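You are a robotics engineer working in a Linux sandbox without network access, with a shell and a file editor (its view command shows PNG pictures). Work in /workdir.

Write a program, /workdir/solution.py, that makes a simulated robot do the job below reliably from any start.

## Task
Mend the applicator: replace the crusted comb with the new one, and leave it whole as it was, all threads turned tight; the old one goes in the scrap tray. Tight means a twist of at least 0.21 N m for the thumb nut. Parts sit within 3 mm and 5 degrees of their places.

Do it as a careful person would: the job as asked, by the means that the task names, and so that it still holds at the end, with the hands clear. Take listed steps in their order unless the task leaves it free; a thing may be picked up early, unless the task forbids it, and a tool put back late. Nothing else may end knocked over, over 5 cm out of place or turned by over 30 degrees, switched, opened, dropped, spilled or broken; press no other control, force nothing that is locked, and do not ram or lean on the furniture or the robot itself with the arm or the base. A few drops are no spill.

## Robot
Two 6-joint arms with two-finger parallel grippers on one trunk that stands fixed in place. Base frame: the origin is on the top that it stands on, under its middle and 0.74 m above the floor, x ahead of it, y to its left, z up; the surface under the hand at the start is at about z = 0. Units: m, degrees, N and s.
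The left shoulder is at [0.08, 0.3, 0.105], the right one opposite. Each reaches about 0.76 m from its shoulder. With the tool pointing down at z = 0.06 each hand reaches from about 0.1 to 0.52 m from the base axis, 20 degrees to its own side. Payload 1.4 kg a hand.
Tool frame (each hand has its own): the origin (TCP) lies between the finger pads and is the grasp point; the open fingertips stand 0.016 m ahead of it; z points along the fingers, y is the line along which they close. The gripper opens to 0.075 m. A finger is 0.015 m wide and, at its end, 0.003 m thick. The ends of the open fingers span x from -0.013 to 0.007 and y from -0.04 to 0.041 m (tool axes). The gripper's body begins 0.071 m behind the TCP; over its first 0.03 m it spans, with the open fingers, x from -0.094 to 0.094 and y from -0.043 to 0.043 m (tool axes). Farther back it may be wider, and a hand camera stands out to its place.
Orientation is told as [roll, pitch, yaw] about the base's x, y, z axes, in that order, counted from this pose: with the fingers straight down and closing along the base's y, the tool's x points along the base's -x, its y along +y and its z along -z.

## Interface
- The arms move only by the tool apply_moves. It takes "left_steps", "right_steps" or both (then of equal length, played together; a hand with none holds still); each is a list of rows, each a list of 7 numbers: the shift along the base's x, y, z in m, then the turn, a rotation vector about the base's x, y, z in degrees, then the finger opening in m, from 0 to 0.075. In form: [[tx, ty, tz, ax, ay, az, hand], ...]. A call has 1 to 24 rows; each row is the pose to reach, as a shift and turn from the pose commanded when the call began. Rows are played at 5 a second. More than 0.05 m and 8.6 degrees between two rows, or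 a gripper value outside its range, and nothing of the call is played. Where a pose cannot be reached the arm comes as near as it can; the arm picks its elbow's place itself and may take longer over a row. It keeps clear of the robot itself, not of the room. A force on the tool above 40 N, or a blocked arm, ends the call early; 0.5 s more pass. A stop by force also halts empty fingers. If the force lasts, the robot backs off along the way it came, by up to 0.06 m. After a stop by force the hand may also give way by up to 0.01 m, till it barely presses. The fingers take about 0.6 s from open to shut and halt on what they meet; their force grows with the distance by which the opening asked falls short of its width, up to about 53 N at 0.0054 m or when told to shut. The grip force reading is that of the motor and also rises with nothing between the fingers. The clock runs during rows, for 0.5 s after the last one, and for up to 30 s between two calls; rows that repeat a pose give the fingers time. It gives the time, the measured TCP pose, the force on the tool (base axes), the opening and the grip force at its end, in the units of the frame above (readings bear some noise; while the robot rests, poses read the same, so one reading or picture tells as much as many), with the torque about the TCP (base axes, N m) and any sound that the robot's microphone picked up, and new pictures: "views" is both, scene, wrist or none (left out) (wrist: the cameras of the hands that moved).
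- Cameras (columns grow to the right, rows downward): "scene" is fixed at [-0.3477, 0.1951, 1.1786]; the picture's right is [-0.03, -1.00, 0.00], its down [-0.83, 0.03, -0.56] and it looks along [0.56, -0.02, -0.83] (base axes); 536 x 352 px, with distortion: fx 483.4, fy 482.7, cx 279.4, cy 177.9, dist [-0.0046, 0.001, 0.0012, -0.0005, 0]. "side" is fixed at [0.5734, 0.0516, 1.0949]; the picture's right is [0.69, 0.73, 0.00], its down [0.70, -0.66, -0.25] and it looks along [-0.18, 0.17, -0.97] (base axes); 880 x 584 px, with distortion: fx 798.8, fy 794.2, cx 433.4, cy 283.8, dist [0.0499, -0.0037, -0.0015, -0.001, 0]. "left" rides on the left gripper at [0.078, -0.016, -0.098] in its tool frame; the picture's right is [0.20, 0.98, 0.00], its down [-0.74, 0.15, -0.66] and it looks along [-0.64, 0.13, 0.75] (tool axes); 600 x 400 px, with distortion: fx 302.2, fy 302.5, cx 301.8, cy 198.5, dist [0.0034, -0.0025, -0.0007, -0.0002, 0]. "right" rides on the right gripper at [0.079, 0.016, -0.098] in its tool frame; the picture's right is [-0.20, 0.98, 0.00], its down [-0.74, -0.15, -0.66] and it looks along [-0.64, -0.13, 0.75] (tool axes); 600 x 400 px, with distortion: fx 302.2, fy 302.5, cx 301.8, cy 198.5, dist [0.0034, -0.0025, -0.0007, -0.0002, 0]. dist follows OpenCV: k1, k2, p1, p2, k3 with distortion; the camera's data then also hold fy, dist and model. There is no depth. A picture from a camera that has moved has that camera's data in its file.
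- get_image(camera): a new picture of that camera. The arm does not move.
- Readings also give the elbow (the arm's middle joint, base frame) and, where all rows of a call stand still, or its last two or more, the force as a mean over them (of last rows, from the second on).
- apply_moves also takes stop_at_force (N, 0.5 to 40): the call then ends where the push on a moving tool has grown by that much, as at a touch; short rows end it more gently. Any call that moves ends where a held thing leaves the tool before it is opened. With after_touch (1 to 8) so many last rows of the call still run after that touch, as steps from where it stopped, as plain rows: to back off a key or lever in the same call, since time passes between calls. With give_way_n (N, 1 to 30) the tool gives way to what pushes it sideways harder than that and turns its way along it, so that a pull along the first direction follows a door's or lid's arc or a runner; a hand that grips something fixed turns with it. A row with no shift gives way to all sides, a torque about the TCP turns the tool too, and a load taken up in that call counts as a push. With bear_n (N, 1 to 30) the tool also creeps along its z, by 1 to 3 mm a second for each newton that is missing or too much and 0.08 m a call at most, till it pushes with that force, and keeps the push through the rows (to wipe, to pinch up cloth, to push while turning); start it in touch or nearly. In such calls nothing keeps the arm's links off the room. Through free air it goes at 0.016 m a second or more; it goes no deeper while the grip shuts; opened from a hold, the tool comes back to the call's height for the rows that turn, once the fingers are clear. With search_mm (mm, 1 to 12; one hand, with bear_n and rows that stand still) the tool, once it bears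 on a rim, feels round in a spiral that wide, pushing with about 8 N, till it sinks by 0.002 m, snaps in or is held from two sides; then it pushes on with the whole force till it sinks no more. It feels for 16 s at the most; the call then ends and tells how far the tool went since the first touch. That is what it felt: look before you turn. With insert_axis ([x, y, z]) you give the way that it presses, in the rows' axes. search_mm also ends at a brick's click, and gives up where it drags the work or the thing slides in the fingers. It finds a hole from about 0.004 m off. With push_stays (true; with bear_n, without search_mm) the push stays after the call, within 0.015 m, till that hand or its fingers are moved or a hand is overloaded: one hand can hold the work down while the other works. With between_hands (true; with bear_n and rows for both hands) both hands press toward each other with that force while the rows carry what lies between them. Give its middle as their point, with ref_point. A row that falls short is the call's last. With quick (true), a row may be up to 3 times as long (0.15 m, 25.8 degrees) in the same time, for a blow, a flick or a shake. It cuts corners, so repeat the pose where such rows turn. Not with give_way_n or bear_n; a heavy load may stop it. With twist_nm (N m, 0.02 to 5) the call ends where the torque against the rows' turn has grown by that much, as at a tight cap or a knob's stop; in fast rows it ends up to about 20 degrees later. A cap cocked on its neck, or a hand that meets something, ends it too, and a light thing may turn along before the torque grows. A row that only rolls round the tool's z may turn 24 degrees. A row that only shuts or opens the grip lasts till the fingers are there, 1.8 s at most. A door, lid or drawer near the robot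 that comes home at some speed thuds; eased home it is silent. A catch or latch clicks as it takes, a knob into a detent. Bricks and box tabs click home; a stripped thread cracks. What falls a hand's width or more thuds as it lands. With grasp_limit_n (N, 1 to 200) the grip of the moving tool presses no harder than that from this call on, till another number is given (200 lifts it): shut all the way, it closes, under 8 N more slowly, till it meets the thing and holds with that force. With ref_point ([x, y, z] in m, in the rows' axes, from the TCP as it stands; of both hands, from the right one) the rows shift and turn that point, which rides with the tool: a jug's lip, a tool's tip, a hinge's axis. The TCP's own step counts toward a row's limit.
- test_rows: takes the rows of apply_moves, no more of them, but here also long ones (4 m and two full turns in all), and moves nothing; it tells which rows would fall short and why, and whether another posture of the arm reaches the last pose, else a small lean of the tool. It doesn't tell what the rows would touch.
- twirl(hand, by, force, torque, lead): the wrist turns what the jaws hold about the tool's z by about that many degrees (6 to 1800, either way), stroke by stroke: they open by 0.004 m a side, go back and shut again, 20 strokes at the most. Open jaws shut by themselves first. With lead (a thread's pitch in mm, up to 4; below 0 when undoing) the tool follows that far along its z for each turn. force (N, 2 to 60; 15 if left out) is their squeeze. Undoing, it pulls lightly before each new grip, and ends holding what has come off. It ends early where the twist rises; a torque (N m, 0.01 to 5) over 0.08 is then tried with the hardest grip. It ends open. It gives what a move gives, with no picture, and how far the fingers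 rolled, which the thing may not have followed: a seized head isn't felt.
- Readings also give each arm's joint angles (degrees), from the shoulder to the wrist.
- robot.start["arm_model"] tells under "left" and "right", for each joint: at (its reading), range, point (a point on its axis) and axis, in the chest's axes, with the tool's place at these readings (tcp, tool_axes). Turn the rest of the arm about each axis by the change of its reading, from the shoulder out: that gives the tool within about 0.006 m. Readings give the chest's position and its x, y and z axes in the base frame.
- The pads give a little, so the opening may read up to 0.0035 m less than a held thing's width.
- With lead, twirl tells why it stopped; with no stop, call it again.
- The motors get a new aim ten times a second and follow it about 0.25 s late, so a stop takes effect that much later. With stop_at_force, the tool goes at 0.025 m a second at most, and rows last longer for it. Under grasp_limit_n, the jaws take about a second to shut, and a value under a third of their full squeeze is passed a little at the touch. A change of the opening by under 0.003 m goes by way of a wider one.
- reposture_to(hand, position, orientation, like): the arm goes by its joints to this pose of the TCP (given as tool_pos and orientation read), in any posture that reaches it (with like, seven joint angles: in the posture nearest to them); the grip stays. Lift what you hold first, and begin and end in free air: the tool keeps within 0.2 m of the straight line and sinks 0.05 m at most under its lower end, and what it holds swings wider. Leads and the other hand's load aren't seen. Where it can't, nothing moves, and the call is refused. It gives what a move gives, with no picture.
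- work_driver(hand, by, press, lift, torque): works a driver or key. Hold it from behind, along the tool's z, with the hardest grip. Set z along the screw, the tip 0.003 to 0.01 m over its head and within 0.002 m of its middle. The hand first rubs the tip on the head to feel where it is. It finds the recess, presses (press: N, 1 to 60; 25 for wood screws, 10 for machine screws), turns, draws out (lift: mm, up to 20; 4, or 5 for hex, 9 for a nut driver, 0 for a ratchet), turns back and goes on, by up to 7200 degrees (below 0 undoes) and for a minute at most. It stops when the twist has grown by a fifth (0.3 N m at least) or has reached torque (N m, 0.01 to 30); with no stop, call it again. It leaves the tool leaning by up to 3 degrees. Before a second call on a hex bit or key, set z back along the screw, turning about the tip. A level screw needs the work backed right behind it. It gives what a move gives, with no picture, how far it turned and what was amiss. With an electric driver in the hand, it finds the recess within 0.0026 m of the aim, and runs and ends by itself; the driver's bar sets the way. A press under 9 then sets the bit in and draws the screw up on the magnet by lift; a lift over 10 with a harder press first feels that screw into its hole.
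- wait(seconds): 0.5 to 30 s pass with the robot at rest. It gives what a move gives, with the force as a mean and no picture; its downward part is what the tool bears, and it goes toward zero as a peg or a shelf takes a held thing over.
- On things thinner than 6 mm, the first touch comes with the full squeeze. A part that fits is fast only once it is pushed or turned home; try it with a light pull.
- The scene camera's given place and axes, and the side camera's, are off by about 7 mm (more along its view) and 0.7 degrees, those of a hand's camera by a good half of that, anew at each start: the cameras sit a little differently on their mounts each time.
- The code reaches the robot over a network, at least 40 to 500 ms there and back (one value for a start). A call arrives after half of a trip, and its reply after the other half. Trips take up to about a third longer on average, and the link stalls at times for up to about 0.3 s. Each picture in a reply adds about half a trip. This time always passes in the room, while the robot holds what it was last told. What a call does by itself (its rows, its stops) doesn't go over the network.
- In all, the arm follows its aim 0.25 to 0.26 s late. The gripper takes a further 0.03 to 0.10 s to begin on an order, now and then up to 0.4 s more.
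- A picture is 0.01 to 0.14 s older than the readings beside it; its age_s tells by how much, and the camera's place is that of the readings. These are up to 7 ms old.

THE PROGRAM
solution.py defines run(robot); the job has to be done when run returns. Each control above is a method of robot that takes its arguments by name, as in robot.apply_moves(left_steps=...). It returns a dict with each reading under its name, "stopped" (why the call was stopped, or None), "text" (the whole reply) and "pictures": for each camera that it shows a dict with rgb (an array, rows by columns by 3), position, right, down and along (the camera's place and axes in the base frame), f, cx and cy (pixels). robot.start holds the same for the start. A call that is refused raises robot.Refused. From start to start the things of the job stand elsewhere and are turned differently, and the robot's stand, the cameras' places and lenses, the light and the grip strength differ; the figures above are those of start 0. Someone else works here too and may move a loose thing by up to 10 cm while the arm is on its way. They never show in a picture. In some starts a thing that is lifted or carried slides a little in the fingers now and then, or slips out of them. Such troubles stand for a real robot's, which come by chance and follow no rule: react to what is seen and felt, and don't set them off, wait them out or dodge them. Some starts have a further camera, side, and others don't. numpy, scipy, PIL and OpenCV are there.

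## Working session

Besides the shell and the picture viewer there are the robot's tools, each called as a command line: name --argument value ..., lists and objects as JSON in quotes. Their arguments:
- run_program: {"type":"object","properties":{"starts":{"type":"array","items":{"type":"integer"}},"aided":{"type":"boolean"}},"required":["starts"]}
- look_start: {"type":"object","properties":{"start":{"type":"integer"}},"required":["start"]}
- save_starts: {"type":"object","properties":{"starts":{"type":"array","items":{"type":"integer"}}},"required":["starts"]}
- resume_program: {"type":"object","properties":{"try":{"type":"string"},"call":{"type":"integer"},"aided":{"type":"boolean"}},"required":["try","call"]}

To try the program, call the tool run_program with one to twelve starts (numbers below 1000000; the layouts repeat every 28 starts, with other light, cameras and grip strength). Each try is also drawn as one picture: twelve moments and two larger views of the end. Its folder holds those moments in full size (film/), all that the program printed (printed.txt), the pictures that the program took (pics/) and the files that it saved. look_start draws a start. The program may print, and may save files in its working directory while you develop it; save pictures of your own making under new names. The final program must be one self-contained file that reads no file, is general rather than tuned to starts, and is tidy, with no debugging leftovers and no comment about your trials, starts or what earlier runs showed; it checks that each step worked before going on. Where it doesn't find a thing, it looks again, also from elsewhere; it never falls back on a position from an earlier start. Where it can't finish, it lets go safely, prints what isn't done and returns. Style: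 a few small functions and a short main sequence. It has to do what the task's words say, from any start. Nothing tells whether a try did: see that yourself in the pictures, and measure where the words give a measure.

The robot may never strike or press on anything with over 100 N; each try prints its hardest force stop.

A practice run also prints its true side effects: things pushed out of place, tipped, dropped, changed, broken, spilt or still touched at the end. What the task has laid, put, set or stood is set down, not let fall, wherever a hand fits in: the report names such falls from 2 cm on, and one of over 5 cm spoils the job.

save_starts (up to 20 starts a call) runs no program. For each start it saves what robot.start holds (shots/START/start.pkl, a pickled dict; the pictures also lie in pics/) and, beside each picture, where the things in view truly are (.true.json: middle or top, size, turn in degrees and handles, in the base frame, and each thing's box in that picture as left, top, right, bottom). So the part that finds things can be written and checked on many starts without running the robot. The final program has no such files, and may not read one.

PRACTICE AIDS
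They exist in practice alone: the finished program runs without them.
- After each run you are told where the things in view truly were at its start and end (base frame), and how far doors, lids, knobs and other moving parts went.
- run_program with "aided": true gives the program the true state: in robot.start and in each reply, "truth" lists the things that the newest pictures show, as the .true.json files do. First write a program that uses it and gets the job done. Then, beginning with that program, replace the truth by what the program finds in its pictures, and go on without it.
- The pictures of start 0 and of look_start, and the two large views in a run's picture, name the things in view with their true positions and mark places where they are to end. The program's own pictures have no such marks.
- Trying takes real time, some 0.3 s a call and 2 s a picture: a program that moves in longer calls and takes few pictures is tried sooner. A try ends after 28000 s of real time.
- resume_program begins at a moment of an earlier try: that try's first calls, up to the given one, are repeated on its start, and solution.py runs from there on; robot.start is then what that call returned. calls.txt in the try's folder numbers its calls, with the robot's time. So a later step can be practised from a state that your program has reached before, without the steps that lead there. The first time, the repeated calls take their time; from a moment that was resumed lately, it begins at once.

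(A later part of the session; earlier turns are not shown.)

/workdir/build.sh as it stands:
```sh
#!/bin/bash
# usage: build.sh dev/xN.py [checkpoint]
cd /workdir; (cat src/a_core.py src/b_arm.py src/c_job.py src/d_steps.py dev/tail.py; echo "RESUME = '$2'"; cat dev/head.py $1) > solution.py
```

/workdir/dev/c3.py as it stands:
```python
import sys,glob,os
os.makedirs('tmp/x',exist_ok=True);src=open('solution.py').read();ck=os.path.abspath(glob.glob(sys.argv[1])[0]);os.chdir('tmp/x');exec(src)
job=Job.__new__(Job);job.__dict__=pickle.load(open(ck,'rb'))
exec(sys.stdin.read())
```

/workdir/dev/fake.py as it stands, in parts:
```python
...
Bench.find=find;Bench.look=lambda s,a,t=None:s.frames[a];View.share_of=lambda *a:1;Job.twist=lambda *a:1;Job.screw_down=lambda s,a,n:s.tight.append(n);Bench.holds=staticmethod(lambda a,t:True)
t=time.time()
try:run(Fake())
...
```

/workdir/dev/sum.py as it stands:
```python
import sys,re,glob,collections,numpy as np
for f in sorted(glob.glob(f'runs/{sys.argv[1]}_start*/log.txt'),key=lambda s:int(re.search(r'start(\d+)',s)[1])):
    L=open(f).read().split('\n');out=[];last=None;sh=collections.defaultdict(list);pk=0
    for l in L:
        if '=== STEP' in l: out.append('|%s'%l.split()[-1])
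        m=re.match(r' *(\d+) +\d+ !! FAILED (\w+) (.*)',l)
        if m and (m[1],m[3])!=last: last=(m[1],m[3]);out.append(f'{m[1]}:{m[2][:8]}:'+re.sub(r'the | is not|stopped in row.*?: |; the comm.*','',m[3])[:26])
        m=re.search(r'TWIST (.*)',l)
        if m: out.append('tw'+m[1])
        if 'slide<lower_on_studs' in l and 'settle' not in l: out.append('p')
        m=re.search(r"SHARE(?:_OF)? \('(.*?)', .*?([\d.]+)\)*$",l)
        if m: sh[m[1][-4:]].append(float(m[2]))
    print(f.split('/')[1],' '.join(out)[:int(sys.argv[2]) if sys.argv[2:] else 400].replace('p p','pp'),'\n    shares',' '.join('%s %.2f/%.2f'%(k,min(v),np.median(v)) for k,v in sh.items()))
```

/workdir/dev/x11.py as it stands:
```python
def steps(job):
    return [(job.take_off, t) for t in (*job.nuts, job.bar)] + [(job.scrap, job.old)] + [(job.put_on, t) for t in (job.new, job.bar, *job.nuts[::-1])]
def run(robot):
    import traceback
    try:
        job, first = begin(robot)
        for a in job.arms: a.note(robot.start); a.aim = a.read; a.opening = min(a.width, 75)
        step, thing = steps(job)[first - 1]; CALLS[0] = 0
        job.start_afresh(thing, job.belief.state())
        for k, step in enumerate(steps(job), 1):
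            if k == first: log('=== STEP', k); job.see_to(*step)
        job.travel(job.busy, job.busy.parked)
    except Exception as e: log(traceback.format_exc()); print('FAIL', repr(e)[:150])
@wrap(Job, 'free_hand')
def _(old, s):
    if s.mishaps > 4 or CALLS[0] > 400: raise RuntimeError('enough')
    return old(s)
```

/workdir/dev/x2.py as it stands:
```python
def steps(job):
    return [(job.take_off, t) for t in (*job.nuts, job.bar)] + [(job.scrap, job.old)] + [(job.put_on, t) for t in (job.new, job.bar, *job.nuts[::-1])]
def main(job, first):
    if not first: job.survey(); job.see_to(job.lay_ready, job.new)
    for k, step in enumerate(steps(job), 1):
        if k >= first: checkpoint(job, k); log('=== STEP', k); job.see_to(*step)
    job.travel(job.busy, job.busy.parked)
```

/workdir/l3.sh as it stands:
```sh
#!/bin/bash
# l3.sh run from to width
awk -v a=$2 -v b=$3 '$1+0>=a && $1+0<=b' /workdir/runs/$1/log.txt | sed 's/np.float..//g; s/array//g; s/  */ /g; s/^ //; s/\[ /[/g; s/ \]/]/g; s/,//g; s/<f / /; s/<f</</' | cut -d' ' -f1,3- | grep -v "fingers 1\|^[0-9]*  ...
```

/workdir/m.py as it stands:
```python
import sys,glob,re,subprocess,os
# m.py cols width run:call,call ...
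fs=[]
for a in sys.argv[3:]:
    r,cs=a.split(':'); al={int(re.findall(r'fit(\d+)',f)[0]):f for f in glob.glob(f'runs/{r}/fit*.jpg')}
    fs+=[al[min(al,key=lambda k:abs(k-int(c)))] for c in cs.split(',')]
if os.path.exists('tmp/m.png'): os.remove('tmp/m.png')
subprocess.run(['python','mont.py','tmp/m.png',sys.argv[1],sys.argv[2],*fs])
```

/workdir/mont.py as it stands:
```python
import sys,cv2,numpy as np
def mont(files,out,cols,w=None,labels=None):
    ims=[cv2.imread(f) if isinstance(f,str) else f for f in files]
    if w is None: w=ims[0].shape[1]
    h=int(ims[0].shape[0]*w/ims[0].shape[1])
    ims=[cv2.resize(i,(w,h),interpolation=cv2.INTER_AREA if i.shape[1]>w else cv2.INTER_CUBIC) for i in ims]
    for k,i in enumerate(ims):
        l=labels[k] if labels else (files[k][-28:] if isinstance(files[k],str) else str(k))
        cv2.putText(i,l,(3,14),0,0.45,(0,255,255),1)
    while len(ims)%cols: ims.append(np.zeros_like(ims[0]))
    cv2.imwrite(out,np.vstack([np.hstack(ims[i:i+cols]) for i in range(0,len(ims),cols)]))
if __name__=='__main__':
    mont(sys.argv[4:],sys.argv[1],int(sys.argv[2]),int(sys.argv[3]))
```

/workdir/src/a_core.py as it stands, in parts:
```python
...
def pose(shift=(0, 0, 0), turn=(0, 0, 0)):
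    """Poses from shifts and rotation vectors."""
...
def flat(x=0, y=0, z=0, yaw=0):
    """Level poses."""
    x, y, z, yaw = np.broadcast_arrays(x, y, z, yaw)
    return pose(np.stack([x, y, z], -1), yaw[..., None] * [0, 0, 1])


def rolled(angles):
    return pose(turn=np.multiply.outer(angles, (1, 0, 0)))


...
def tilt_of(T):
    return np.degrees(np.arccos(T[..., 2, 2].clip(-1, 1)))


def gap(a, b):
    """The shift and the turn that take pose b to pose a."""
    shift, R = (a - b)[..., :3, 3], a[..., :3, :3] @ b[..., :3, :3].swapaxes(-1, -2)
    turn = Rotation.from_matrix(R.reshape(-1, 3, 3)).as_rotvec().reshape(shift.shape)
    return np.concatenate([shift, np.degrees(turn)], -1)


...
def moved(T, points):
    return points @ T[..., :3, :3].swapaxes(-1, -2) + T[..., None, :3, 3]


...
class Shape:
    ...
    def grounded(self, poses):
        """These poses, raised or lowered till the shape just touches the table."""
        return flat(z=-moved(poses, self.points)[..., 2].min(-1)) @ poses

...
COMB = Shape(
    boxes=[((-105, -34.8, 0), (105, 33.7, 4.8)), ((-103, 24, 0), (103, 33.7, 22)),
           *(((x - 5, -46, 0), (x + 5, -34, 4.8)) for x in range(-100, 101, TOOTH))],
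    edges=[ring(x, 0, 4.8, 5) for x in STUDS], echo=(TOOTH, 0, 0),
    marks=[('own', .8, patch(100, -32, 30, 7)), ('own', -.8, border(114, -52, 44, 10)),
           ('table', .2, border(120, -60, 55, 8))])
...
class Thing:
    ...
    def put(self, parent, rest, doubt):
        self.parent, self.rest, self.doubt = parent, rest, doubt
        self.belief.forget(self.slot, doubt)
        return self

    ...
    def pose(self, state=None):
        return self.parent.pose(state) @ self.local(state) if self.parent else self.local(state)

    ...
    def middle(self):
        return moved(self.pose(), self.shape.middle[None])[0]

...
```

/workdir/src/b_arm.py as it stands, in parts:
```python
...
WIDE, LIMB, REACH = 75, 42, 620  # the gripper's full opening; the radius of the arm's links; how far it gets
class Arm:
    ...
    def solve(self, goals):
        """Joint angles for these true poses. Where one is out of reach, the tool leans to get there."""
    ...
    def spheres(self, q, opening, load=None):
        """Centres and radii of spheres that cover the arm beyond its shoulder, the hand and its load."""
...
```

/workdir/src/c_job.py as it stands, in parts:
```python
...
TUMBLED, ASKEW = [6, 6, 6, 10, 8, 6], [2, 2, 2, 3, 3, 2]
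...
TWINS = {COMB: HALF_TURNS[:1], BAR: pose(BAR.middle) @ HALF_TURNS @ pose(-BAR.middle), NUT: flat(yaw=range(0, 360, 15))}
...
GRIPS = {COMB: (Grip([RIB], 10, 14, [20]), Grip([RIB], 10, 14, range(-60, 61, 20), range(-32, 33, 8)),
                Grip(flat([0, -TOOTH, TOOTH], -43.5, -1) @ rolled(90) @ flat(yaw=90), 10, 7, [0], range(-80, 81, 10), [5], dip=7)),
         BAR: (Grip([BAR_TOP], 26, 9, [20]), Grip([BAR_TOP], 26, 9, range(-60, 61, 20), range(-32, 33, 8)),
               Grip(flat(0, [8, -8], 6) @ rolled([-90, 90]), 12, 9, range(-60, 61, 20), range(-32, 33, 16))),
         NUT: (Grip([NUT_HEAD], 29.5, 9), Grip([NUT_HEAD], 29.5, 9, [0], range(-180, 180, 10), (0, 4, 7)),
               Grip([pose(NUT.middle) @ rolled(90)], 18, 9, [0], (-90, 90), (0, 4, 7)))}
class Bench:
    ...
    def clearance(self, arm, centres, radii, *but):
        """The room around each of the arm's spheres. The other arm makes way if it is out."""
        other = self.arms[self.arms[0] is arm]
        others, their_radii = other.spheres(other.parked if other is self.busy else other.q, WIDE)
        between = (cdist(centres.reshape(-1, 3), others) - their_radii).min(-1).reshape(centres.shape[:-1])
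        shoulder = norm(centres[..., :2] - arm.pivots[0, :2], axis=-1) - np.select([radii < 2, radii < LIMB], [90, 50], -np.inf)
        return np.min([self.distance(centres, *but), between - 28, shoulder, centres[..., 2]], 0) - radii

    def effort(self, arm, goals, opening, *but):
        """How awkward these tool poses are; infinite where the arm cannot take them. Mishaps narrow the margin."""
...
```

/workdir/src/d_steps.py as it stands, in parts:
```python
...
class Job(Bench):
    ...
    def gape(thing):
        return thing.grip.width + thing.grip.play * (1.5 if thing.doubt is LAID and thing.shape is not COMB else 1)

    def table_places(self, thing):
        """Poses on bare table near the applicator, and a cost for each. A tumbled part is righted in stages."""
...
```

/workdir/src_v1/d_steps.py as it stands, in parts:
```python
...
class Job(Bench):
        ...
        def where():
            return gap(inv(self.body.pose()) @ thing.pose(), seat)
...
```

resume_program --try "029_start114" --call 149

```text
start 114: the program ran to its end; ended at 588 s after 77 calls; force stops 0; side effects: none; picture: runs/036_start114/film.png
truly, at the start (base frame, m): new comb middle [0.321, -0.213, 0.011], turned 116.0 degrees; clamp bar middle [0.32, 0.2, 0.066], turned -90.0 degrees; thumb nut middle [0.32, 0.27, 0.081], turned -90.0 degrees; thumb nut middle [0.32, 0.13, 0.081], turned -90.0 degrees; crusted comb middle [0.314, 0.2, 0.066], turned -90.0 degrees; comb scrap top [0.305, 0.52, 0.004], turned -90.0 degrees; applicator leaflet middle [0.625, 0.254, 0.133], turned -90.0 degrees; scrap tray middle [0.305, 0.52, 0.015], turned -90.0 degrees; duct tape middle [0.67, -0.3, 0.024], turned -90.0 degrees
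truly, at the end (base frame, m): new comb middle [0.189, 0.008, 0.011], turned 92.0 degrees; clamp bar middle [0.32, 0.2, 0.066], turned -90.0 degrees; thumb nut middle [0.44, 0.263, 0.009], turned 13.0 degrees; thumb nut middle [0.616, -0.253, 0.009], turned -105.0 degrees; crusted comb middle [0.315, 0.2, 0.066], turned -90.0 degrees; comb scrap top [0.305, 0.52, 0.004], turned -90.0 degrees; scrap tray middle [0.305, 0.52, 0.015], turned -90.0 degrees; applicator leaflet middle [0.625, 0.254, 0.133], turned -90.0 degrees
```

```bash
cd /workdir; ./l3.sh 036_start114 0 400 130 | grep -v "press<\|SPOT\| fit " | head -60
```

```text
76 FIND_AGAIN ('second nut' ([606.3 -262.7 8.9]) 'tilt' (0.0) 0.2 [])
76 === STEP 2
77 r travel<run<<module> 20 at [235.5 -453.1 227.8] err [1.1 0.1 -0.4 -0.1 0.1 0.2] F [3.3 -0.2 3.5] Mz -0.02 w 74.9 0.0 j [85.9 9
```

```bash
cd /workdir; sed 's/log(.=== STEP., k); job.see_to(\*step)/job.see_to(job.lay_ready, thing)/' dev/x11.py > dev/x12.py; grep -n lay_ready dev/x12.py; ./build.sh dev/x12.py $(ls $PWD/runs/029_start114/ck02*); ./l3.sh 036_start114 0 400 100 | grep SPOT | tr -d "()'" | sed 's/SPOT second nut//' | awk '{print $1,$2,$3,$4,$5,$6}' | tr '\n' ';'
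```

```text
11:            if k == first: job.see_to(job.lay_ready, thing)
3 1 0.92 [196.9 124. 45.3;6 2 0.81 [198.1 128. 24.;10 2 0.74 [201.1 125.4 3.6;14 1 0.49 [213.8 146. -2.5;14 1 0.67 [211.1 -110.9 26.4;14 1 0.81 [192.1 134.2 31.;17 1 0.93 [204.6 130.2 7.9;21 2 0.79 [207.3 125.5 2.3;27 2 0.59 [196. 97.2 -5.6;30 1 0.64 [140.2 13.7 48.8;33 2 0.45 [227.5 -21.3 19.8;37 2 0.44 [227.9 -1.4 6.1;41 1 0.88 [204.9 127.7 21.4;45 2 0.75 [209.8 124.3 12.1;50 2 0.73 [193.8 125.2 26.;53 1 0.72 [208.6 129.8 9.7;56 2 0.6 [204.4 129.7 10.9;60 2 0.71 [205.4 125.8 12.5;64 1 0.42 [284.4 277.9 64.8;64 1 0.73 [222.4 -100.1 -0.2;64 1 0.76 [599.7 -236.8 24.5;68 1 0.76 [610.1 -235.1 25.3;72 2 0.5 [619.3 -243. 19.1;76 2 0.73 [615.7 -262.6 0.4;
```

resume_program --try "029_start114" --call 149

```text
start 114: the program ran to its end; ended at 784 s after 188 calls; force stops 0; side effects: none; picture: runs/037_start114/film.png
truly, at the start (base frame, m): new comb middle [0.321, -0.213, 0.011], turned 116.0 degrees; clamp bar middle [0.32, 0.2, 0.066], turned -90.0 degrees; thumb nut middle [0.32, 0.27, 0.081], turned -90.0 degrees; thumb nut middle [0.32, 0.13, 0.081], turned -90.0 degrees; crusted comb middle [0.314, 0.2, 0.066], turned -90.0 degrees; comb scrap top [0.305, 0.52, 0.004], turned -90.0 degrees; applicator leaflet middle [0.625, 0.254, 0.133], turned -90.0 degrees; scrap tray middle [0.305, 0.52, 0.015], turned -90.0 degrees; duct tape middle [0.67, -0.3, 0.024], turned -90.0 degrees
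truly, at the end (base frame, m): new comb middle [0.189, 0.008, 0.011], turned 92.0 degrees; clamp bar middle [0.32, 0.2, 0.066], turned -90.0 degrees; thumb nut middle [0.44, 0.263, 0.009], turned 13.0 degrees; thumb nut middle [0.306, -0.008, 0.009], turned -44.0 degrees; crusted comb middle [0.315, 0.2, 0.066], turned -90.0 degrees; comb scrap top [0.305, 0.52, 0.004], turned -90.0 degrees; scrap tray middle [0.305, 0.52, 0.015], turned -90.0 degrees; applicator leaflet middle [0.625, 0.254, 0.133], turned -90.0 degrees
```

```bash
cd /workdir; ./l3.sh 037_start114 0 400 130 | grep -v "press<\|SPOT\| fit " | head -40;  ./build.sh dev/x11.py $(ls $PWD/runs/029_start112/ck05*)
```

```text
69 FIND_AGAIN ('second nut' ([605.1 -258.  8.9]) 'tilt' (0.0) 0.2 [])
73 r travel<reach_for 4 at [604.2 -267.2 76.] err [2.2 0.6 7.6 -0.3 -1.5 0.4] F [-8.3 1.3 -1.1] Mz 0.04 w 43.2 0.1 j [79.7 71.6 10
74 !! FAILED reach_for the second nut is not where it was
89 FIND_AGAIN ('second nut' ([607.4 -262.1 8.9]) 'tilt' (0.0) 0.2 [])
93 r travel<reach_for 12 at [608.1 -256.4 73.6] err [3.3 1.3 3.9 -0.2 -1.1 0.2] F [-7.5 -2.4 -1.9] Mz -0.04 w 43.2 0.0 j [80. 101.
94 !! FAILED reach_for the second nut is not where it was
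107 FIND_AGAIN ('second nut' ([605.2 -260.7 8.9]) 'tilt' (0.0) 0.2 [])
111 r travel<reach_for 12 at [608.2 -254.1 80.2] err [5.3 2. 10.6 0.2 -2.2 0.2] F [4.0 1.5 0.0] Mz 0.04 w 43.0 0.1 j [80. 101.2 -1
119 !! FAILED reach_for the second nut is not where it was
132 FIND_AGAIN ('second nut' ([605.7 -261.1 8.9]) 'tilt' (0.0) 0.2 [])
136 r travel<reach_for 12 at [602.8 -256.5 71.] err [0. 0.3 1.1 0.3 -0.2 0.4] F [-8.7 -2.5 -1.3] Mz -0.06 w 42.7 0.0 j [80.8 99.9 
140 !! FAILED reach_for the second nut is not where it was
153 FIND_AGAIN ('second nut' ([604.8 -262.  8.9]) 'tilt' (0.0) 0.2 [])
157 r travel<reach_for 22 at [594.4 -265.4 67.8] err [-0.7 0.1 -0.8 0.1 -0.2 0.4] F [-8.7 -1.1 -1.8] Mz 0.03 w 43.0 0.0 j [66.2 86
176 r grip<take 1 at [607.6 -264. 18.9] err [0.3 0.7 -1.1 0.1 0. 0.1] F [8.6 0.7 2.8] Mz -0.01 w 28.6 58.7 j [61.2 86.1 -13.9] 
177 r slide<take 6 at [602.9 -265.6 50.3] err [-4.2 -1.6 -14. -0.2 2. -0.1] F [5.2 -0.4 0.6] Mz -0.01 w 28.6 58.8 j [65.8 86. -13.
179 r travel<set_down 22 at [296.2 -16. 54.4] err [-3.5 -3.6 -8.6 -1.3 0.9 -0.2] F [2.3 1.8 0.5] Mz -0.06 w 28.6 58.4 j [41.5 80.2
181 r slide<set_down 7 at [297.2 -14.5 24.6] err [-2.6 -2.2 9.8 -0.6 0.2 -0.2] F [1.8 0.6 9.1] Mz -0.08 w 28.6 59.4 j [32.8 80.3 -
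182 r grip<release<set_down 1 at [301. -14. 25.] err [1.2 -1.7 10.5 -0.3 -0.7 -0.5] F [-0.2 -1.6 7.3] Mz 0.05 w 42.8 0.1 j [31.9 8
183 r release<set_down 6 at [296.1 -23.6 65.7] err [-3.3 -1.5 -8. -0.9 0.6 0.4] F [0.2 0.2 -1.0] Mz 0.01 w 42.8 0.0 j [41.9 80.7 -
188 r travel<run<<module> 18 at [228.4 -452.2 214.8] err [-1.8 -1.9 -8.2 0.2 0.7 -0.1] F [0.1 0.3 -3.3] Mz -0.01 w 74.5 0.1 j [84.
```

resume_program --try "029_start112" --call 198

```text
start 112: the program ran to its end; ended at 463 s after 62 calls; force stops 0; side effects: none; picture: runs/038_start112/film.png
truly, at the start (base frame, m): new comb middle [0.201, -0.023, 0.011], turned -119.0 degrees; clamp bar middle [0.403, 0.163, 0.066], turned -135.0 degrees; thumb nut middle [0.453, 0.212, 0.081], turned -135.0 degrees; thumb nut middle [0.354, 0.113, 0.081], turned -135.0 degrees; crusted comb middle [0.399, 0.167, 0.066], turned -135.0 degrees; comb scrap top [0.619, 0.4, 0.004], turned -135.0 degrees; duct tape middle [0.297, -0.438, 0.024], turned -135.0 degrees; applicator leaflet middle [0.527, -0.087, 0.133], turned -144.0 degrees; scrap tray middle [0.619, 0.4, 0.015], turned -135.0 degrees
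truly, at the end (base frame, m): new comb middle [0.476, 0.039, 0.004], turned -144.0 degrees; clamp bar middle [0.346, 0.364, 0.006], turned -145.0 degrees; thumb nut middle [0.354, 0.271, 0.009], turned -15.0 degrees; thumb nut middle [0.282, 0.219, 0.009], turned -26.0 degrees; crusted comb middle [0.614, 0.405, 0.015], turned -135.0 degrees; comb scrap top [0.619, 0.4, 0.004], turned -135.0 degrees; duct tape middle [0.297, -0.438, 0.024], turned -135.0 degrees; applicator leaflet middle [0.532, -0.093, 0.133], turned -144.0 degrees; scrap tray middle [0.619, 0.4, 0.015], turned -135.0 degrees
FAIL RuntimeError('enough')
```

```bash
cd /workdir; ./l3.sh 038_start112 0 400 130 | grep -v "press<\|SPOT\| fit " | head -50
```

```text
9 FIND_AGAIN ('new comb' ([476.6 39.7 4.4]) 'tilt' (168.0) 2 [])
9 === STEP 5
23 FIND_AGAIN ('new comb' ([478.6 39.8 5.7]) 'tilt' (169.0) 2 [])
36 FIND_AGAIN ('new comb' ([476.1 38.5 4.]) 'tilt' (167.0) 2 [])
49 FIND_AGAIN ('new comb' ([478.9 39.4 5.3]) 'tilt' (169.0) 2 [])
62 FIND_AGAIN ('new comb' ([478.  39.9 4.8]) 'tilt' (168.0) 2 [])
62 Traceback (most recent call last):
```

```bash
cd /workdir; grep -h -E "^ *(69|74|94|119|140|158) " runs/037_start114/log.txt | grep -E "fit|SHARE" | sed 's/np.float..//g; s/  */ /g' | cut -c1-190; python m.py 3 420 037_start114:74,119,140 038_start112:9,23,36
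```

```text
 69 443 fit fingers 1 n 174 merit 103 share 0.89 change [0. 0. 0. 0. 0. 0.] local [-2.7 -1.5 1.3 -0. 0. 0.2] off [-0.5 0.9 0.3 2.2 -1.2 -1. ] 0.0s
 69 443 fit applicator 4 n 0 merit -inf share 0.00 change [0. 0. 0. 0. 0. 0.] local [316.1 202. 0. -0.1 0.5 -90.7] off [-0.5 0.9 0.3 2.2 -1.2 -1. ] 0.0s
 74 475 fit second nut 1 n 93 merit 22 share 0.30 change [-1. 19.5 0.4 -0. -0.1 -0.1] local [ 620.2 -263.5 0. -0. 0. -92.5] off [-0.7 1. 0.2 2.3 -1.2 -1.1] 0.2s
 94 548 fit second nut 1 n 102 merit 34 share 0.39 change [ 0.7 -16.3 1.5 0.2 -0.2 -0.1] local [ 618.6 -256.4 -0. -0. 0. -89.9] off [-0.6 0.9 0.2 2.3 -1.1 -0.9] 0.2s
119 618 fit second nut 1 n 93 merit 28 share 0.41 change [ 3.1 9.9 -0.7 0.3 -0.1 0. ] local [ 610. -263.3 0. 0. 0. -91.7] off [-0.6 0.9 0.2 2.3 -1.2 -0.9] 0.2s
140 684 fit second nut 1 n 102 merit 24 share 0.35 change [0.7 1.4 0.8 0. 0. 0. ] local [ 611. -262.7 0. 0. 0. -85.8] off [-0.6 0.9 0.3 2.2 -1.2 -1. ] 0.2s
158 750 fit second nut 1 n 108 merit 59 share 0.63 change [-6.9 -3.2 0.8 0.1 -0.1 -0.1] local [ 610.1 -262.5 0. -0. 0. -85.1] off [-0.6 0.9 0.4 2.2 -1.2 -1. ] 0.2s
158 750 SHARE_OF ('brass', 19, (1.0))
158 750 SHARE ('second nut', (0.62))
```

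View /workdir/tmp/m.png

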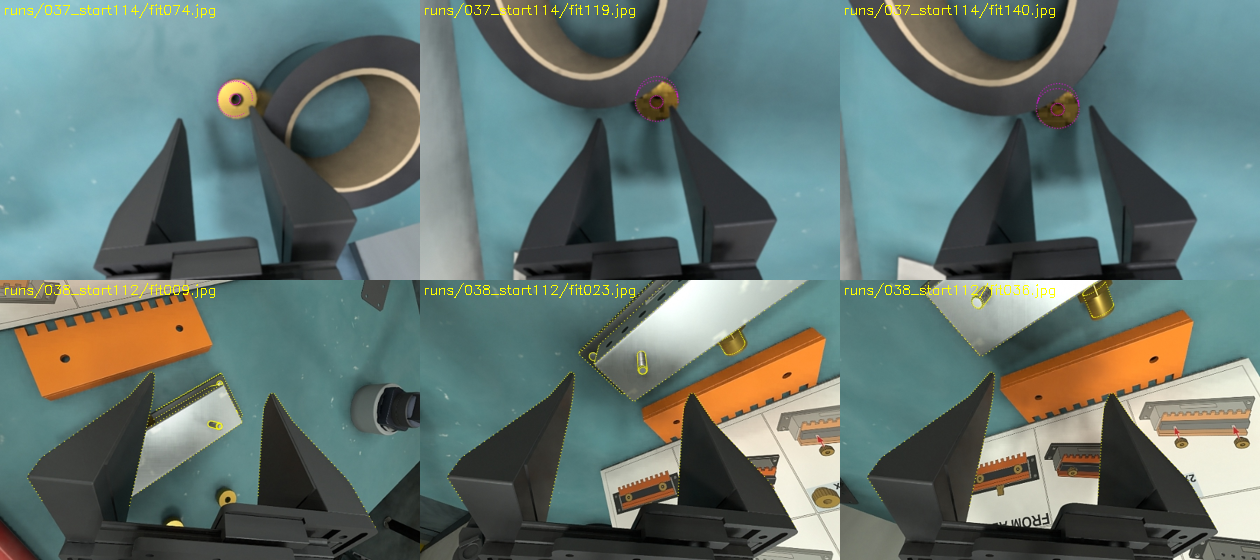

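```bash
cd /workdir; grep SPOT runs/038_start112/log.txt | tail -1 | cut -c1-150; python dev/c3.py 'runs/029_start112/ck05*' <<'E'
job.lost_at=np.zeros(3);job.mishaps=3;nut=job.new
print(gap(job.leaflet.pose(),pose()))
for yaw in(36,-144):
  T=flat(477,39.5,4.5,yaw)@rolled(-168)@pose(-COMB.middle)
  if norm(moved(T,np.array([[0,-46,0]]))[0]-job.leaflet.pose()[:3,3])<norm(T[:3,3]-job.leaflet.pose()[:3,3]):break
nut.put(None,COMB.grounded(T),ASKEW);print(nut.middle(),moved(inv(job.leaflet.pose())@nut.pose(),np.array([[0,-46,0]])))
places,costs=job.table_places(nut);print(len(places))
for arm in job.arms:
  for g in GRIPS[COMB][2:]:
    nut.grip=g;goals=nut.pose()@TWINS[COMB][:,None]@g.tools
    e=job.effort(arm,goals,job.gape(nut),nut);print(np.isfinite(e).sum(),e.min())
    G=goals.reshape(-1,4,4);G=G[tilt_of(G)>133];q=arm.solve(G);c,r=arm.spheres(q,job.gape(nut));room=job.clearance(arm,c,r+12*(r==LIMB),nut)*np.where(r<8,8,1)
    for k in np.argsort(-room.min(1))[:4]:print('  ',room[k].min().round(1),room[k].argmin(),r[room[k].argmin()],c[k,room[k].argmin()],(180-tilt_of(G[k])).round(),gap(G[k],arm.pose(q=q[k])))
    for j in np.argsort(e.min(0))[:2]:print(j,e[:,j].min(),(costs+job.effort(arm,places@g.tools[j],job.gape(nut),nut)).min())
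E
```

```text
 62   462    SPOT ('new comb', 2, np.float32(0.8), array([ 469.5,   41.8,    1.3,   -1.6,   18.2, -141. ]))
[ 524.2  -89.7    0.    -0.    -0.  -143.8]
[477.   39.5  19. ] [[-38.1 -95.4  38.1]]
900
0 inf
   -1.0 17 4.0 [495.4  -4.7  50.8] 2.0 [ 0.4 -0.3  0.2  7.2 10.6  0. ]
   -1.4 17 4.0 [511.6   7.1  50.9] 2.0 [ 0.4 -0.3  0.2  7.7 12.1  0. ]
   -1.9 8 30.0 [468.5 -65.3 159.8] 2.0 [ 0.3 -0.3  0.2  6.8  9.2  0. ]
   -17.0 17 4.0 [480.6 -18.   49.7] 8.0 [ 0.6 -0.5  0.3 12.5 17.4 -0.1]
0 inf 523.7933379915579
1 inf 167.31297365962175
0 inf
   1.0 7 35.0 [417.5 113.9  89.7] 2.0 [12.3  7.1 -1.4 21.3 24.8  1.4]
   -5.0 17 4.0 [480.  -16.6  53.6] 8.0 [16.8  9.8 -1.9 18.5 20.   1.7]
   -18.6 10 30.0 [542.3 -32.  157.4] 2.0 [ 2.7  1.6 -0.3 -0.9  4.7  0.3]
   -26.1 8 30.0 [498.6 -67.9 138.9] 2.0 [ 0.4  0.3  0.2 -8.  11.5  0. ]
0 inf 555.9987017584324
1 inf 237.0288930981309
```

```bash
cd /workdir; python dev/c3.py 'runs/029_start112/ck05*' <<'E'
job.lost_at=np.zeros(3);job.mishaps=3;nut=job.new
T=flat(477,39.5,4.5,-144)@rolled(168)@pose(-COMB.middle)
nut.put(None,COMB.grounded(T),ASKEW);print(nut.middle(),moved(inv(job.leaflet.pose())@nut.pose(),np.array([[0,-46,0]])))
places,costs=job.table_places(nut);print(len(places))
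for arm in job.arms[:1]:
  for g in GRIPS[COMB][2:]:
    nut.grip=g;goals=nut.pose()@TWINS[COMB][:,None]@g.tools
    G=goals.reshape(-1,4,4);G=G[tilt_of(G)>133];q=arm.solve(G);c,r=arm.spheres(q,job.gape(nut));room=job.clearance(arm,c,r+12*(r==LIMB),nut)*np.where(r<8,8,1)
    for k in np.argsort(-room.min(1))[:8]:print('  ',room[k].min().round(1),room[k].argmin(),r[room[k].argmin()],c[k,room[k].argmin()],(180-tilt_of(G[k])).round(),gap(G[k],arm.pose(q=q[k])))
E
```

```text
[477.   39.5   4.5] [[-38.1 -90.8   7. ]]
900
   -127.1 16 4.0 [495.8 -11.2  11.9] 32.0 [-0.2 -3.4  0.2 88.2 -7.5  2.9]
   -127.4 18 6.0 [519.3  13.   17.1] 42.0 [-0.5 -4.2  0.2 93.7  0.9  2.1]
   -127.7 30 6.0 [506.8 -21.2  37. ] 42.0 [ 1.4 -1.2 -0.3 34.  42.1  2.6]
   -129.0 18 6.0 [503.    0.2  16.9] 42.0 [-0.1 -3.7  0.3 92.4 -1.8  3.1]
   -129.6 16 4.0 [512.2   1.1  12.2] 32.0 [-0.1 -3.7  0.2 87.9 -4.5  3.6]
   -132.3 30 6.0 [522.5  -9.5  37.5] 42.0 [ 1.4 -1.2 -0.4 33.4 43.9  2.8]
   -132.7 16 4.0 [528.7  13.6  12.6] 32.0 [ 0.1 -4.2  0.2 87.2 -1.2  4.8]
   -132.7 30 6.0 [506.3 -19.8  37.6] 32.0 [ 1.2 -1.1  0.2 27.  34.9  1.3]
```

```bash
cd /workdir; ./build.sh dev/x2.py; sed 's/^t=time.time()$/import tracemalloc;tracemalloc.start();PK={}\nfor c,n in ((Bench,"spot"),(Bench,"travel"),(Bench,"effort"),(Bench,"viewpoint"),(Job,"table_places"),(EdgeFit,"guesses")):\n    def g(old,*a,n=n,**k):\n        b=tracemalloc.get_traced_memory()[0];tracemalloc.reset_peak() if n!="effort" else 0;r=old(*a,**k);PK[n]=max(PK.get(n,(0,0)),((tracemalloc.get_traced_memory()[1]-b)>>20,b>>20));return r\n    wrap(c,n)(g)\nt=time.time()/' dev/fake.py > dev/fake3.py; echo "print(PK)" >> dev/fake3.py; python dev/fake3.py 5
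```

```text
30 s 372 MB
{'guesses': (67, 27), 'travel': (65, 116), 'spot': (17, 116), 'viewpoint': (4, 116), 'effort': (102, 116), 'table_places': (102, 116)}
```

run_program --starts '[133,134,135,136,137,138,139,140,141,142]'

```text
start 133: the program ran to its end; ended at 746 s after 494 calls; force stops 0; side effects: none; picture: runs/039_start133/film.png
truly, at the start (base frame, m): new comb middle [0.363, -0.249, 0.011], turned 81.0 degrees; clamp bar middle [0.27, 0.15, 0.066], turned -90.0 degrees; thumb nut middle [0.27, 0.22, 0.081], turned -90.0 degrees; thumb nut middle [0.27, 0.08, 0.081], turned -90.0 degrees; crusted comb middle [0.264, 0.15, 0.066], turned -90.0 degrees; comb scrap top [0.255, 0.47, 0.004], turned -90.0 degrees; scrap tray middle [0.255, 0.47, 0.015], turned -90.0 degrees; duct tape middle [0.62, -0.35, 0.024], turned -90.0 degrees; applicator leaflet middle [0.556, 0.101, 0.133], turned -85.0 degrees; work gloves middle [0.609, 0.598, 0.013], turned -98.0 degrees
truly, at the end (base frame, m): new comb middle [0.265, 0.149, 0.066], turned -90.0 degrees; clamp bar middle [0.271, 0.149, 0.066], turned -90.0 degrees; thumb nut middle [0.27, 0.22, 0.081], turned -59.0 degrees; thumb nut middle [0.27, 0.08, 0.081], turned -38.0 degrees; crusted comb middle [0.253, 0.448, 0.015], turned 90.0 degrees; comb scrap top [0.255, 0.47, 0.004], turned -90.0 degrees; scrap tray middle [0.255, 0.47, 0.015], turned -90.0 degrees; duct tape middle [0.62, -0.35, 0.024], turned -90.0 degrees

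start 134: the program ran to its end; ended at 647 s after 453 calls; force stops 0; side effects: none; picture: runs/039_start134/film.png
truly, at the start (base frame, m): new comb middle [0.216, -0.035, 0.011], turned 18.0 degrees; clamp bar middle [0.32, 0.2, 0.066], turned -90.0 degrees; thumb nut middle [0.32, 0.27, 0.081], turned -90.0 degrees; thumb nut middle [0.32, 0.13, 0.081], turned -90.0 degrees; crusted comb middle [0.314, 0.2, 0.066], turned -90.0 degrees; comb scrap top [0.305, 0.52, 0.004], turned -90.0 degrees; applicator leaflet middle [0.604, 0.134, 0.133], turned -82.0 degrees; scrap tray middle [0.305, 0.52, 0.015], turned -90.0 degrees; duct tape middle [0.67, -0.3, 0.024], turned -90.0 degrees
truly, at the end (base frame, m): new comb middle [0.314, 0.2, 0.066], turned -90.0 degrees; clamp bar middle [0.32, 0.199, 0.066], turned -90.0 degrees; thumb nut middle [0.32, 0.27, 0.081], turned -28.0 degrees; thumb nut middle [0.32, 0.13, 0.081], turned -7.0 degrees; crusted comb middle [0.31, 0.523, 0.015], turned 89.0 degrees; comb scrap top [0.305, 0.52, 0.004], turned -90.0 degrees; scrap tray middle [0.305, 0.52, 0.015], turned -90.0 degrees; duct tape middle [0.67, -0.3, 0.024], turned -90.0 degrees

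start 135: the program ran to its end; ended at 828 s after 501 calls; force stops 0; side effects: none; picture: runs/039_start135/film.png
truly, at the start (base frame, m): new comb middle [0.161, -0.055, 0.011], turned 22.0 degrees; clamp bar middle [0.368, 0.127, 0.066], turned -135.0 degrees; thumb nut middle [0.417, 0.177, 0.081], turned -135.0 degrees; thumb nut middle [0.318, 0.078, 0.081], turned -135.0 degrees; crusted comb middle [0.363, 0.132, 0.066], turned -135.0 degrees; comb scrap top [0.583, 0.364, 0.004], turned -135.0 degrees; duct tape middle [0.262, -0.474, 0.024], turned -135.0 degrees; scrap tray middle [0.583, 0.364, 0.015], turned -135.0 degrees; applicator leaflet middle [0.508, -0.126, 0.133], turned -128.0 degrees
truly, at the end (base frame, m): new comb middle [0.363, 0.131, 0.066], turned -134.0 degrees; clamp bar middle [0.367, 0.127, 0.066], turned -135.0 degrees; thumb nut middle [0.417, 0.177, 0.081], turned 173.0 degrees; thumb nut middle [0.318, 0.078, 0.081], turned -63.0 degrees; crusted comb middle [0.581, 0.358, 0.015], turned 44.0 degrees; comb scrap top [0.583, 0.364, 0.004], turned -135.0 degrees; duct tape middle [0.262, -0.474, 0.024], turned -135.0 degrees; applicator leaflet middle [0.508, -0.126, 0.133], turned -128.0 degrees; scrap tray middle [0.583, 0.364, 0.015], turned -135.0 degrees

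start 136: the program ran to its end; ended at 799 s after 489 calls; force stops 0; side effects: none; picture: runs/039_start136/film.png
truly, at the start (base frame, m): new comb middle [0.079, 0.109, 0.011], turned 123.0 degrees; clamp bar middle [0.297, 0.127, 0.066], turned -135.0 degrees; thumb nut middle [0.346, 0.177, 0.081], turned -135.0 degrees; thumb nut middle [0.247, 0.078, 0.081], turned -135.0 degrees; crusted comb middle [0.293, 0.132, 0.066], turned -135.0 degrees; comb scrap top [0.513, 0.364, 0.004], turned -135.0 degrees; scrap tray middle [0.513, 0.364, 0.015], turned -135.0 degrees; duct tape middle [0.191, -0.474, 0.024], turned -135.0 degrees; applicator leaflet middle [0.448, -0.072, 0.133], turned -116.0 degrees
truly, at the end (base frame, m): new comb middle [0.292, 0.131, 0.066], turned -135.0 degrees; clamp bar middle [0.297, 0.126, 0.066], turned -135.0 degrees; thumb nut middle [0.346, 0.177, 0.081], turned 52.0 degrees; thumb nut middle [0.247, 0.078, 0.081], turned -153.0 degrees; crusted comb middle [0.515, 0.364, 0.015], turned -135.0 degrees; comb scrap top [0.513, 0.364, 0.004], turned -135.0 degrees; duct tape middle [0.191, -0.474, 0.024], turned -135.0 degrees; applicator leaflet middle [0.448, -0.072, 0.133], turned -116.0 degrees; scrap tray middle [0.513, 0.364, 0.015], turned -135.0 degrees

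start 137: the program ran to its end; ended at 783 s after 527 calls; force stops 0; side effects: none; picture: runs/039_start137/film.png
truly, at the start (base frame, m): new comb middle [0.325, -0.228, 0.011], turned -68.0 degrees; clamp bar middle [0.27, 0.15, 0.066], turned -90.0 degrees; thumb nut middle [0.27, 0.22, 0.081], turned -90.0 degrees; thumb nut middle [0.27, 0.08, 0.081], turned -90.0 degrees; crusted comb middle [0.264, 0.15, 0.066], turned -90.0 degrees; comb scrap top [0.255, 0.47, 0.004], turned -90.0 degrees; applicator leaflet middle [0.555, 0.119, 0.133], turned -102.0 degrees; duct tape middle [0.62, -0.35, 0.024], turned -90.0 degrees; scrap tray middle [0.255, 0.47, 0.015], turned -90.0 degrees; work gloves middle [0.609, 0.598, 0.013], turned -98.0 degrees
truly, at the end (base frame, m): new comb middle [0.264, 0.151, 0.066], turned -91.0 degrees; clamp bar middle [0.27, 0.15, 0.066], turned -90.0 degrees; thumb nut middle [0.27, 0.22, 0.081], turned -80.0 degrees; thumb nut middle [0.27, 0.08, 0.081], turned -60.0 degrees; crusted comb middle [0.254, 0.458, 0.015], turned 90.0 degrees; comb scrap top [0.255, 0.47, 0.004], turned -90.0 degrees; scrap tray middle [0.255, 0.47, 0.015], turned -90.0 degrees; duct tape middle [0.62, -0.35, 0.024], turned -90.0 degrees; applicator leaflet middle [0.555, 0.119, 0.133], turned -102.0 degrees

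start 138: the program ran to its end; ended at 791 s after 521 calls; force stops 0; side effects: none; picture: runs/039_start138/film.png
truly, at the start (base frame, m): new comb middle [0.338, -0.26, 0.011], turned 86.0 degrees; clamp bar middle [0.27, 0.15, 0.066], turned -90.0 degrees; thumb nut middle [0.27, 0.22, 0.081], turned -90.0 degrees; thumb nut middle [0.27, 0.08, 0.081], turned -90.0 degrees; crusted comb middle [0.264, 0.15, 0.066], turned -90.0 degrees; comb scrap top [0.255, 0.47, 0.004], turned -90.0 degrees; applicator leaflet middle [0.549, 0.167, 0.133], turned -85.0 degrees; duct tape middle [0.62, -0.35, 0.024], turned -90.0 degrees; scrap tray middle [0.255, 0.47, 0.015], turned -90.0 degrees; work gloves middle [0.609, 0.598, 0.013], turned -98.0 degrees
truly, at the end (base frame, m): new comb middle [0.264, 0.149, 0.066], turned -90.0 degrees; clamp bar middle [0.27, 0.15, 0.066], turned -90.0 degrees; thumb nut middle [0.27, 0.22, 0.081], turned -52.0 degrees; thumb nut middle [0.27, 0.08, 0.081], turned -17.0 degrees; crusted comb middle [0.261, 0.477, 0.015], turned 90.0 degrees; comb scrap top [0.255, 0.47, 0.004], turned -90.0 degrees; scrap tray middle [0.255, 0.47, 0.015], turned -90.0 degrees; applicator leaflet middle [0.549, 0.167, 0.133], turned -85.0 degrees; duct tape middle [0.62, -0.35, 0.024], turned -90.0 degrees

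start 139: the program ran to its end; ended at 651 s after 462 calls; force stops 0; side effects: none; picture: runs/039_start139/film.png
truly, at the start (base frame, m): new comb middle [0.189, -0.076, 0.011], turned 144.0 degrees; clamp bar middle [0.297, 0.127, 0.066], turned -135.0 degrees; thumb nut middle [0.346, 0.177, 0.081], turned -135.0 degrees; thumb nut middle [0.247, 0.078, 0.081], turned -135.0 degrees; crusted comb middle [0.293, 0.132, 0.066], turned -135.0 degrees; comb scrap top [0.513, 0.364, 0.004], turned -135.0 degrees; scrap tray middle [0.513, 0.364, 0.015], turned -135.0 degrees; duct tape middle [0.191, -0.474, 0.024], turned -135.0 degrees; applicator leaflet middle [0.515, -0.12, 0.133], turned -135.0 degrees
truly, at the end (base frame, m): new comb middle [0.292, 0.13, 0.066], turned -135.0 degrees; clamp bar middle [0.296, 0.127, 0.066], turned -135.0 degrees; thumb nut middle [0.346, 0.177, 0.081], turned -43.0 degrees; thumb nut middle [0.247, 0.078, 0.081], turned 72.0 degrees; crusted comb middle [0.515, 0.363, 0.015], turned -135.0 degrees; comb scrap top [0.513, 0.364, 0.004], turned -135.0 degrees; duct tape middle [0.191, -0.474, 0.024], turned -135.0 degrees; applicator leaflet middle [0.515, -0.12, 0.133], turned -135.0 degrees; scrap tray middle [0.513, 0.364, 0.015], turned -135.0 degrees

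start 140: the program ran to its end; ended at 723 s after 465 calls; force stops 0; side effects: none; picture: runs/039_start140/film.png
truly, at the start (base frame, m): new comb middle [0.201, -0.023, 0.011], turned -119.0 degrees; clamp bar middle [0.403, 0.163, 0.066], turned -135.0 degrees; thumb nut middle [0.453, 0.212, 0.081], turned -135.0 degrees; thumb nut middle [0.354, 0.113, 0.081], turned -135.0 degrees; crusted comb middle [0.399, 0.167, 0.066], turned -135.0 degrees; comb scrap top [0.619, 0.4, 0.004], turned -135.0 degrees; duct tape middle [0.297, -0.438, 0.024], turned -135.0 degrees; applicator leaflet middle [0.527, -0.087, 0.133], turned -144.0 degrees; scrap tray middle [0.619, 0.4, 0.015], turned -135.0 degrees
truly, at the end (base frame, m): new comb middle [0.4, 0.167, 0.066], turned -135.0 degrees; clamp bar middle [0.404, 0.162, 0.066], turned -135.0 degrees; thumb nut middle [0.453, 0.212, 0.081], turned -67.0 degrees; thumb nut middle [0.354, 0.113, 0.081], turned -65.0 degrees; crusted comb middle [0.598, 0.394, 0.015], turned 45.0 degrees; comb scrap top [0.619, 0.4, 0.004], turned -135.0 degrees; duct tape middle [0.297, -0.438, 0.024], turned -135.0 degrees; applicator leaflet middle [0.527, -0.087, 0.133], turned -144.0 degrees; scrap tray middle [0.619, 0.4, 0.015], turned -135.0 degrees

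start 141: the program ran to its end; ended at 828 s after 492 calls; force stops 0; side effects: none; picture: runs/039_start141/film.png
truly, at the start (base frame, m): new comb middle [0.215, 0.008, 0.011], turned 156.0 degrees; clamp bar middle [0.403, 0.163, 0.066], turned -135.0 degrees; thumb nut middle [0.453, 0.212, 0.081], turned -135.0 degrees; thumb nut middle [0.354, 0.113, 0.081], turned -135.0 degrees; crusted comb middle [0.399, 0.167, 0.066], turned -135.0 degrees; comb scrap top [0.619, 0.4, 0.004], turned -135.0 degrees; duct tape middle [0.297, -0.438, 0.024], turned -135.0 degrees; scrap tray middle [0.619, 0.4, 0.015], turned -135.0 degrees; applicator leaflet middle [0.656, -0.034, 0.133], turned -137.0 degrees
truly, at the end (base frame, m): new comb middle [0.399, 0.166, 0.066], turned -134.0 degrees; clamp bar middle [0.402, 0.162, 0.066], turned -135.0 degrees; thumb nut middle [0.453, 0.212, 0.081], turned -27.0 degrees; thumb nut middle [0.354, 0.113, 0.081], turned -73.0 degrees; crusted comb middle [0.604, 0.395, 0.015], turned -135.0 degrees; comb scrap top [0.619, 0.4, 0.004], turned -135.0 degrees; duct tape middle [0.297, -0.438, 0.024], turned -135.0 degrees; applicator leaflet middle [0.656, -0.034, 0.133], turned -137.0 degrees; scrap tray middle [0.619, 0.4, 0.015], turned -135.0 degrees

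start 142: the program ran to its end; ended at 795 s after 475 calls; force stops 0; side effects: none; picture: runs/039_start142/film.png
truly, at the start (base frame, m): new comb middle [0.321, -0.213, 0.011], turned 116.0 degrees; clamp bar middle [0.32, 0.2, 0.066], turned -90.0 degrees; thumb nut middle [0.32, 0.27, 0.081], turned -90.0 degrees; thumb nut middle [0.32, 0.13, 0.081], turned -90.0 degrees; crusted comb middle [0.314, 0.2, 0.066], turned -90.0 degrees; comb scrap top [0.305, 0.52, 0.004], turned -90.0 degrees; applicator leaflet middle [0.625, 0.254, 0.133], turned -90.0 degrees; scrap tray middle [0.305, 0.52, 0.015], turned -90.0 degrees; duct tape middle [0.67, -0.3, 0.024], turned -90.0 degrees
truly, at the end (base frame, m): new comb middle [0.315, 0.199, 0.066], turned -90.0 degrees; clamp bar middle [0.321, 0.199, 0.066], turned -90.0 degrees; thumb nut middle [0.32, 0.27, 0.081], turned 145.0 degrees; thumb nut middle [0.32, 0.13, 0.081], turned 83.0 degrees; crusted comb middle [0.316, 0.525, 0.015], turned 90.0 degrees; comb scrap top [0.305, 0.52, 0.004], turned -90.0 degrees; scrap tray middle [0.305, 0.52, 0.015], turned -90.0 degrees; duct tape middle [0.67, -0.3, 0.024], turned -90.0 degrees; applicator leaflet middle [0.625, 0.254, 0.133], turned -90.0 degrees
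```

```bash
cd /workdir; python dev/sum.py 039 600 | grep -v shares
```

```text
039_start133 |1 |2 |3 |4 |5 p |6 p |7 pp p tw0.44 |8 p tw0.46 
039_start134 |1 |2 |3 |4 |5 p |6 p |7 p tw0.46 |8 p tw0.67 
039_start135 |1 65:take_off:there is no place for firs 67:free_han:there is no place for firs 69:free_han:there is no place for firs |2 138:take_off:there is no place for seco |3 |4 |5 p |6 p |7 p tw0.49 |8 p tw0.59 
039_start136 |1 |2 |3 |4 |5 pp |6 p |7 p tw0.47 |8 pp tw0.51 
039_start137 18:reach_fo:new comb where it was |1 |2 |3 |4 |5 p |6 251:take:clamp bar in hand p |7 p tw0.67 |8 p tw0.44 
039_start138 |1 |2 |3 |4 |5 p |6 229:take:clamp bar in hand pp |7 p tw0.48 |8 p tw0.48 
039_start139 |1 |2 |3 |4 |5 pp |6 p |7 p tw0.44 |8 p tw0.48 
039_start140 |1 |2 |3 |4 |5 pp |6 p |7 p tw0.54 |8 p tw0.49 
039_start141 |1 |2 |3 |4 |5 p |6 p |7 pp tw0.44 |8 p tw0.07 tw0.0 tw0.03 tw0.46 
039_start142 |1 |2 |3 |4 |5 p |6 p |7 p tw0.43 |8 p tw0.67 
```

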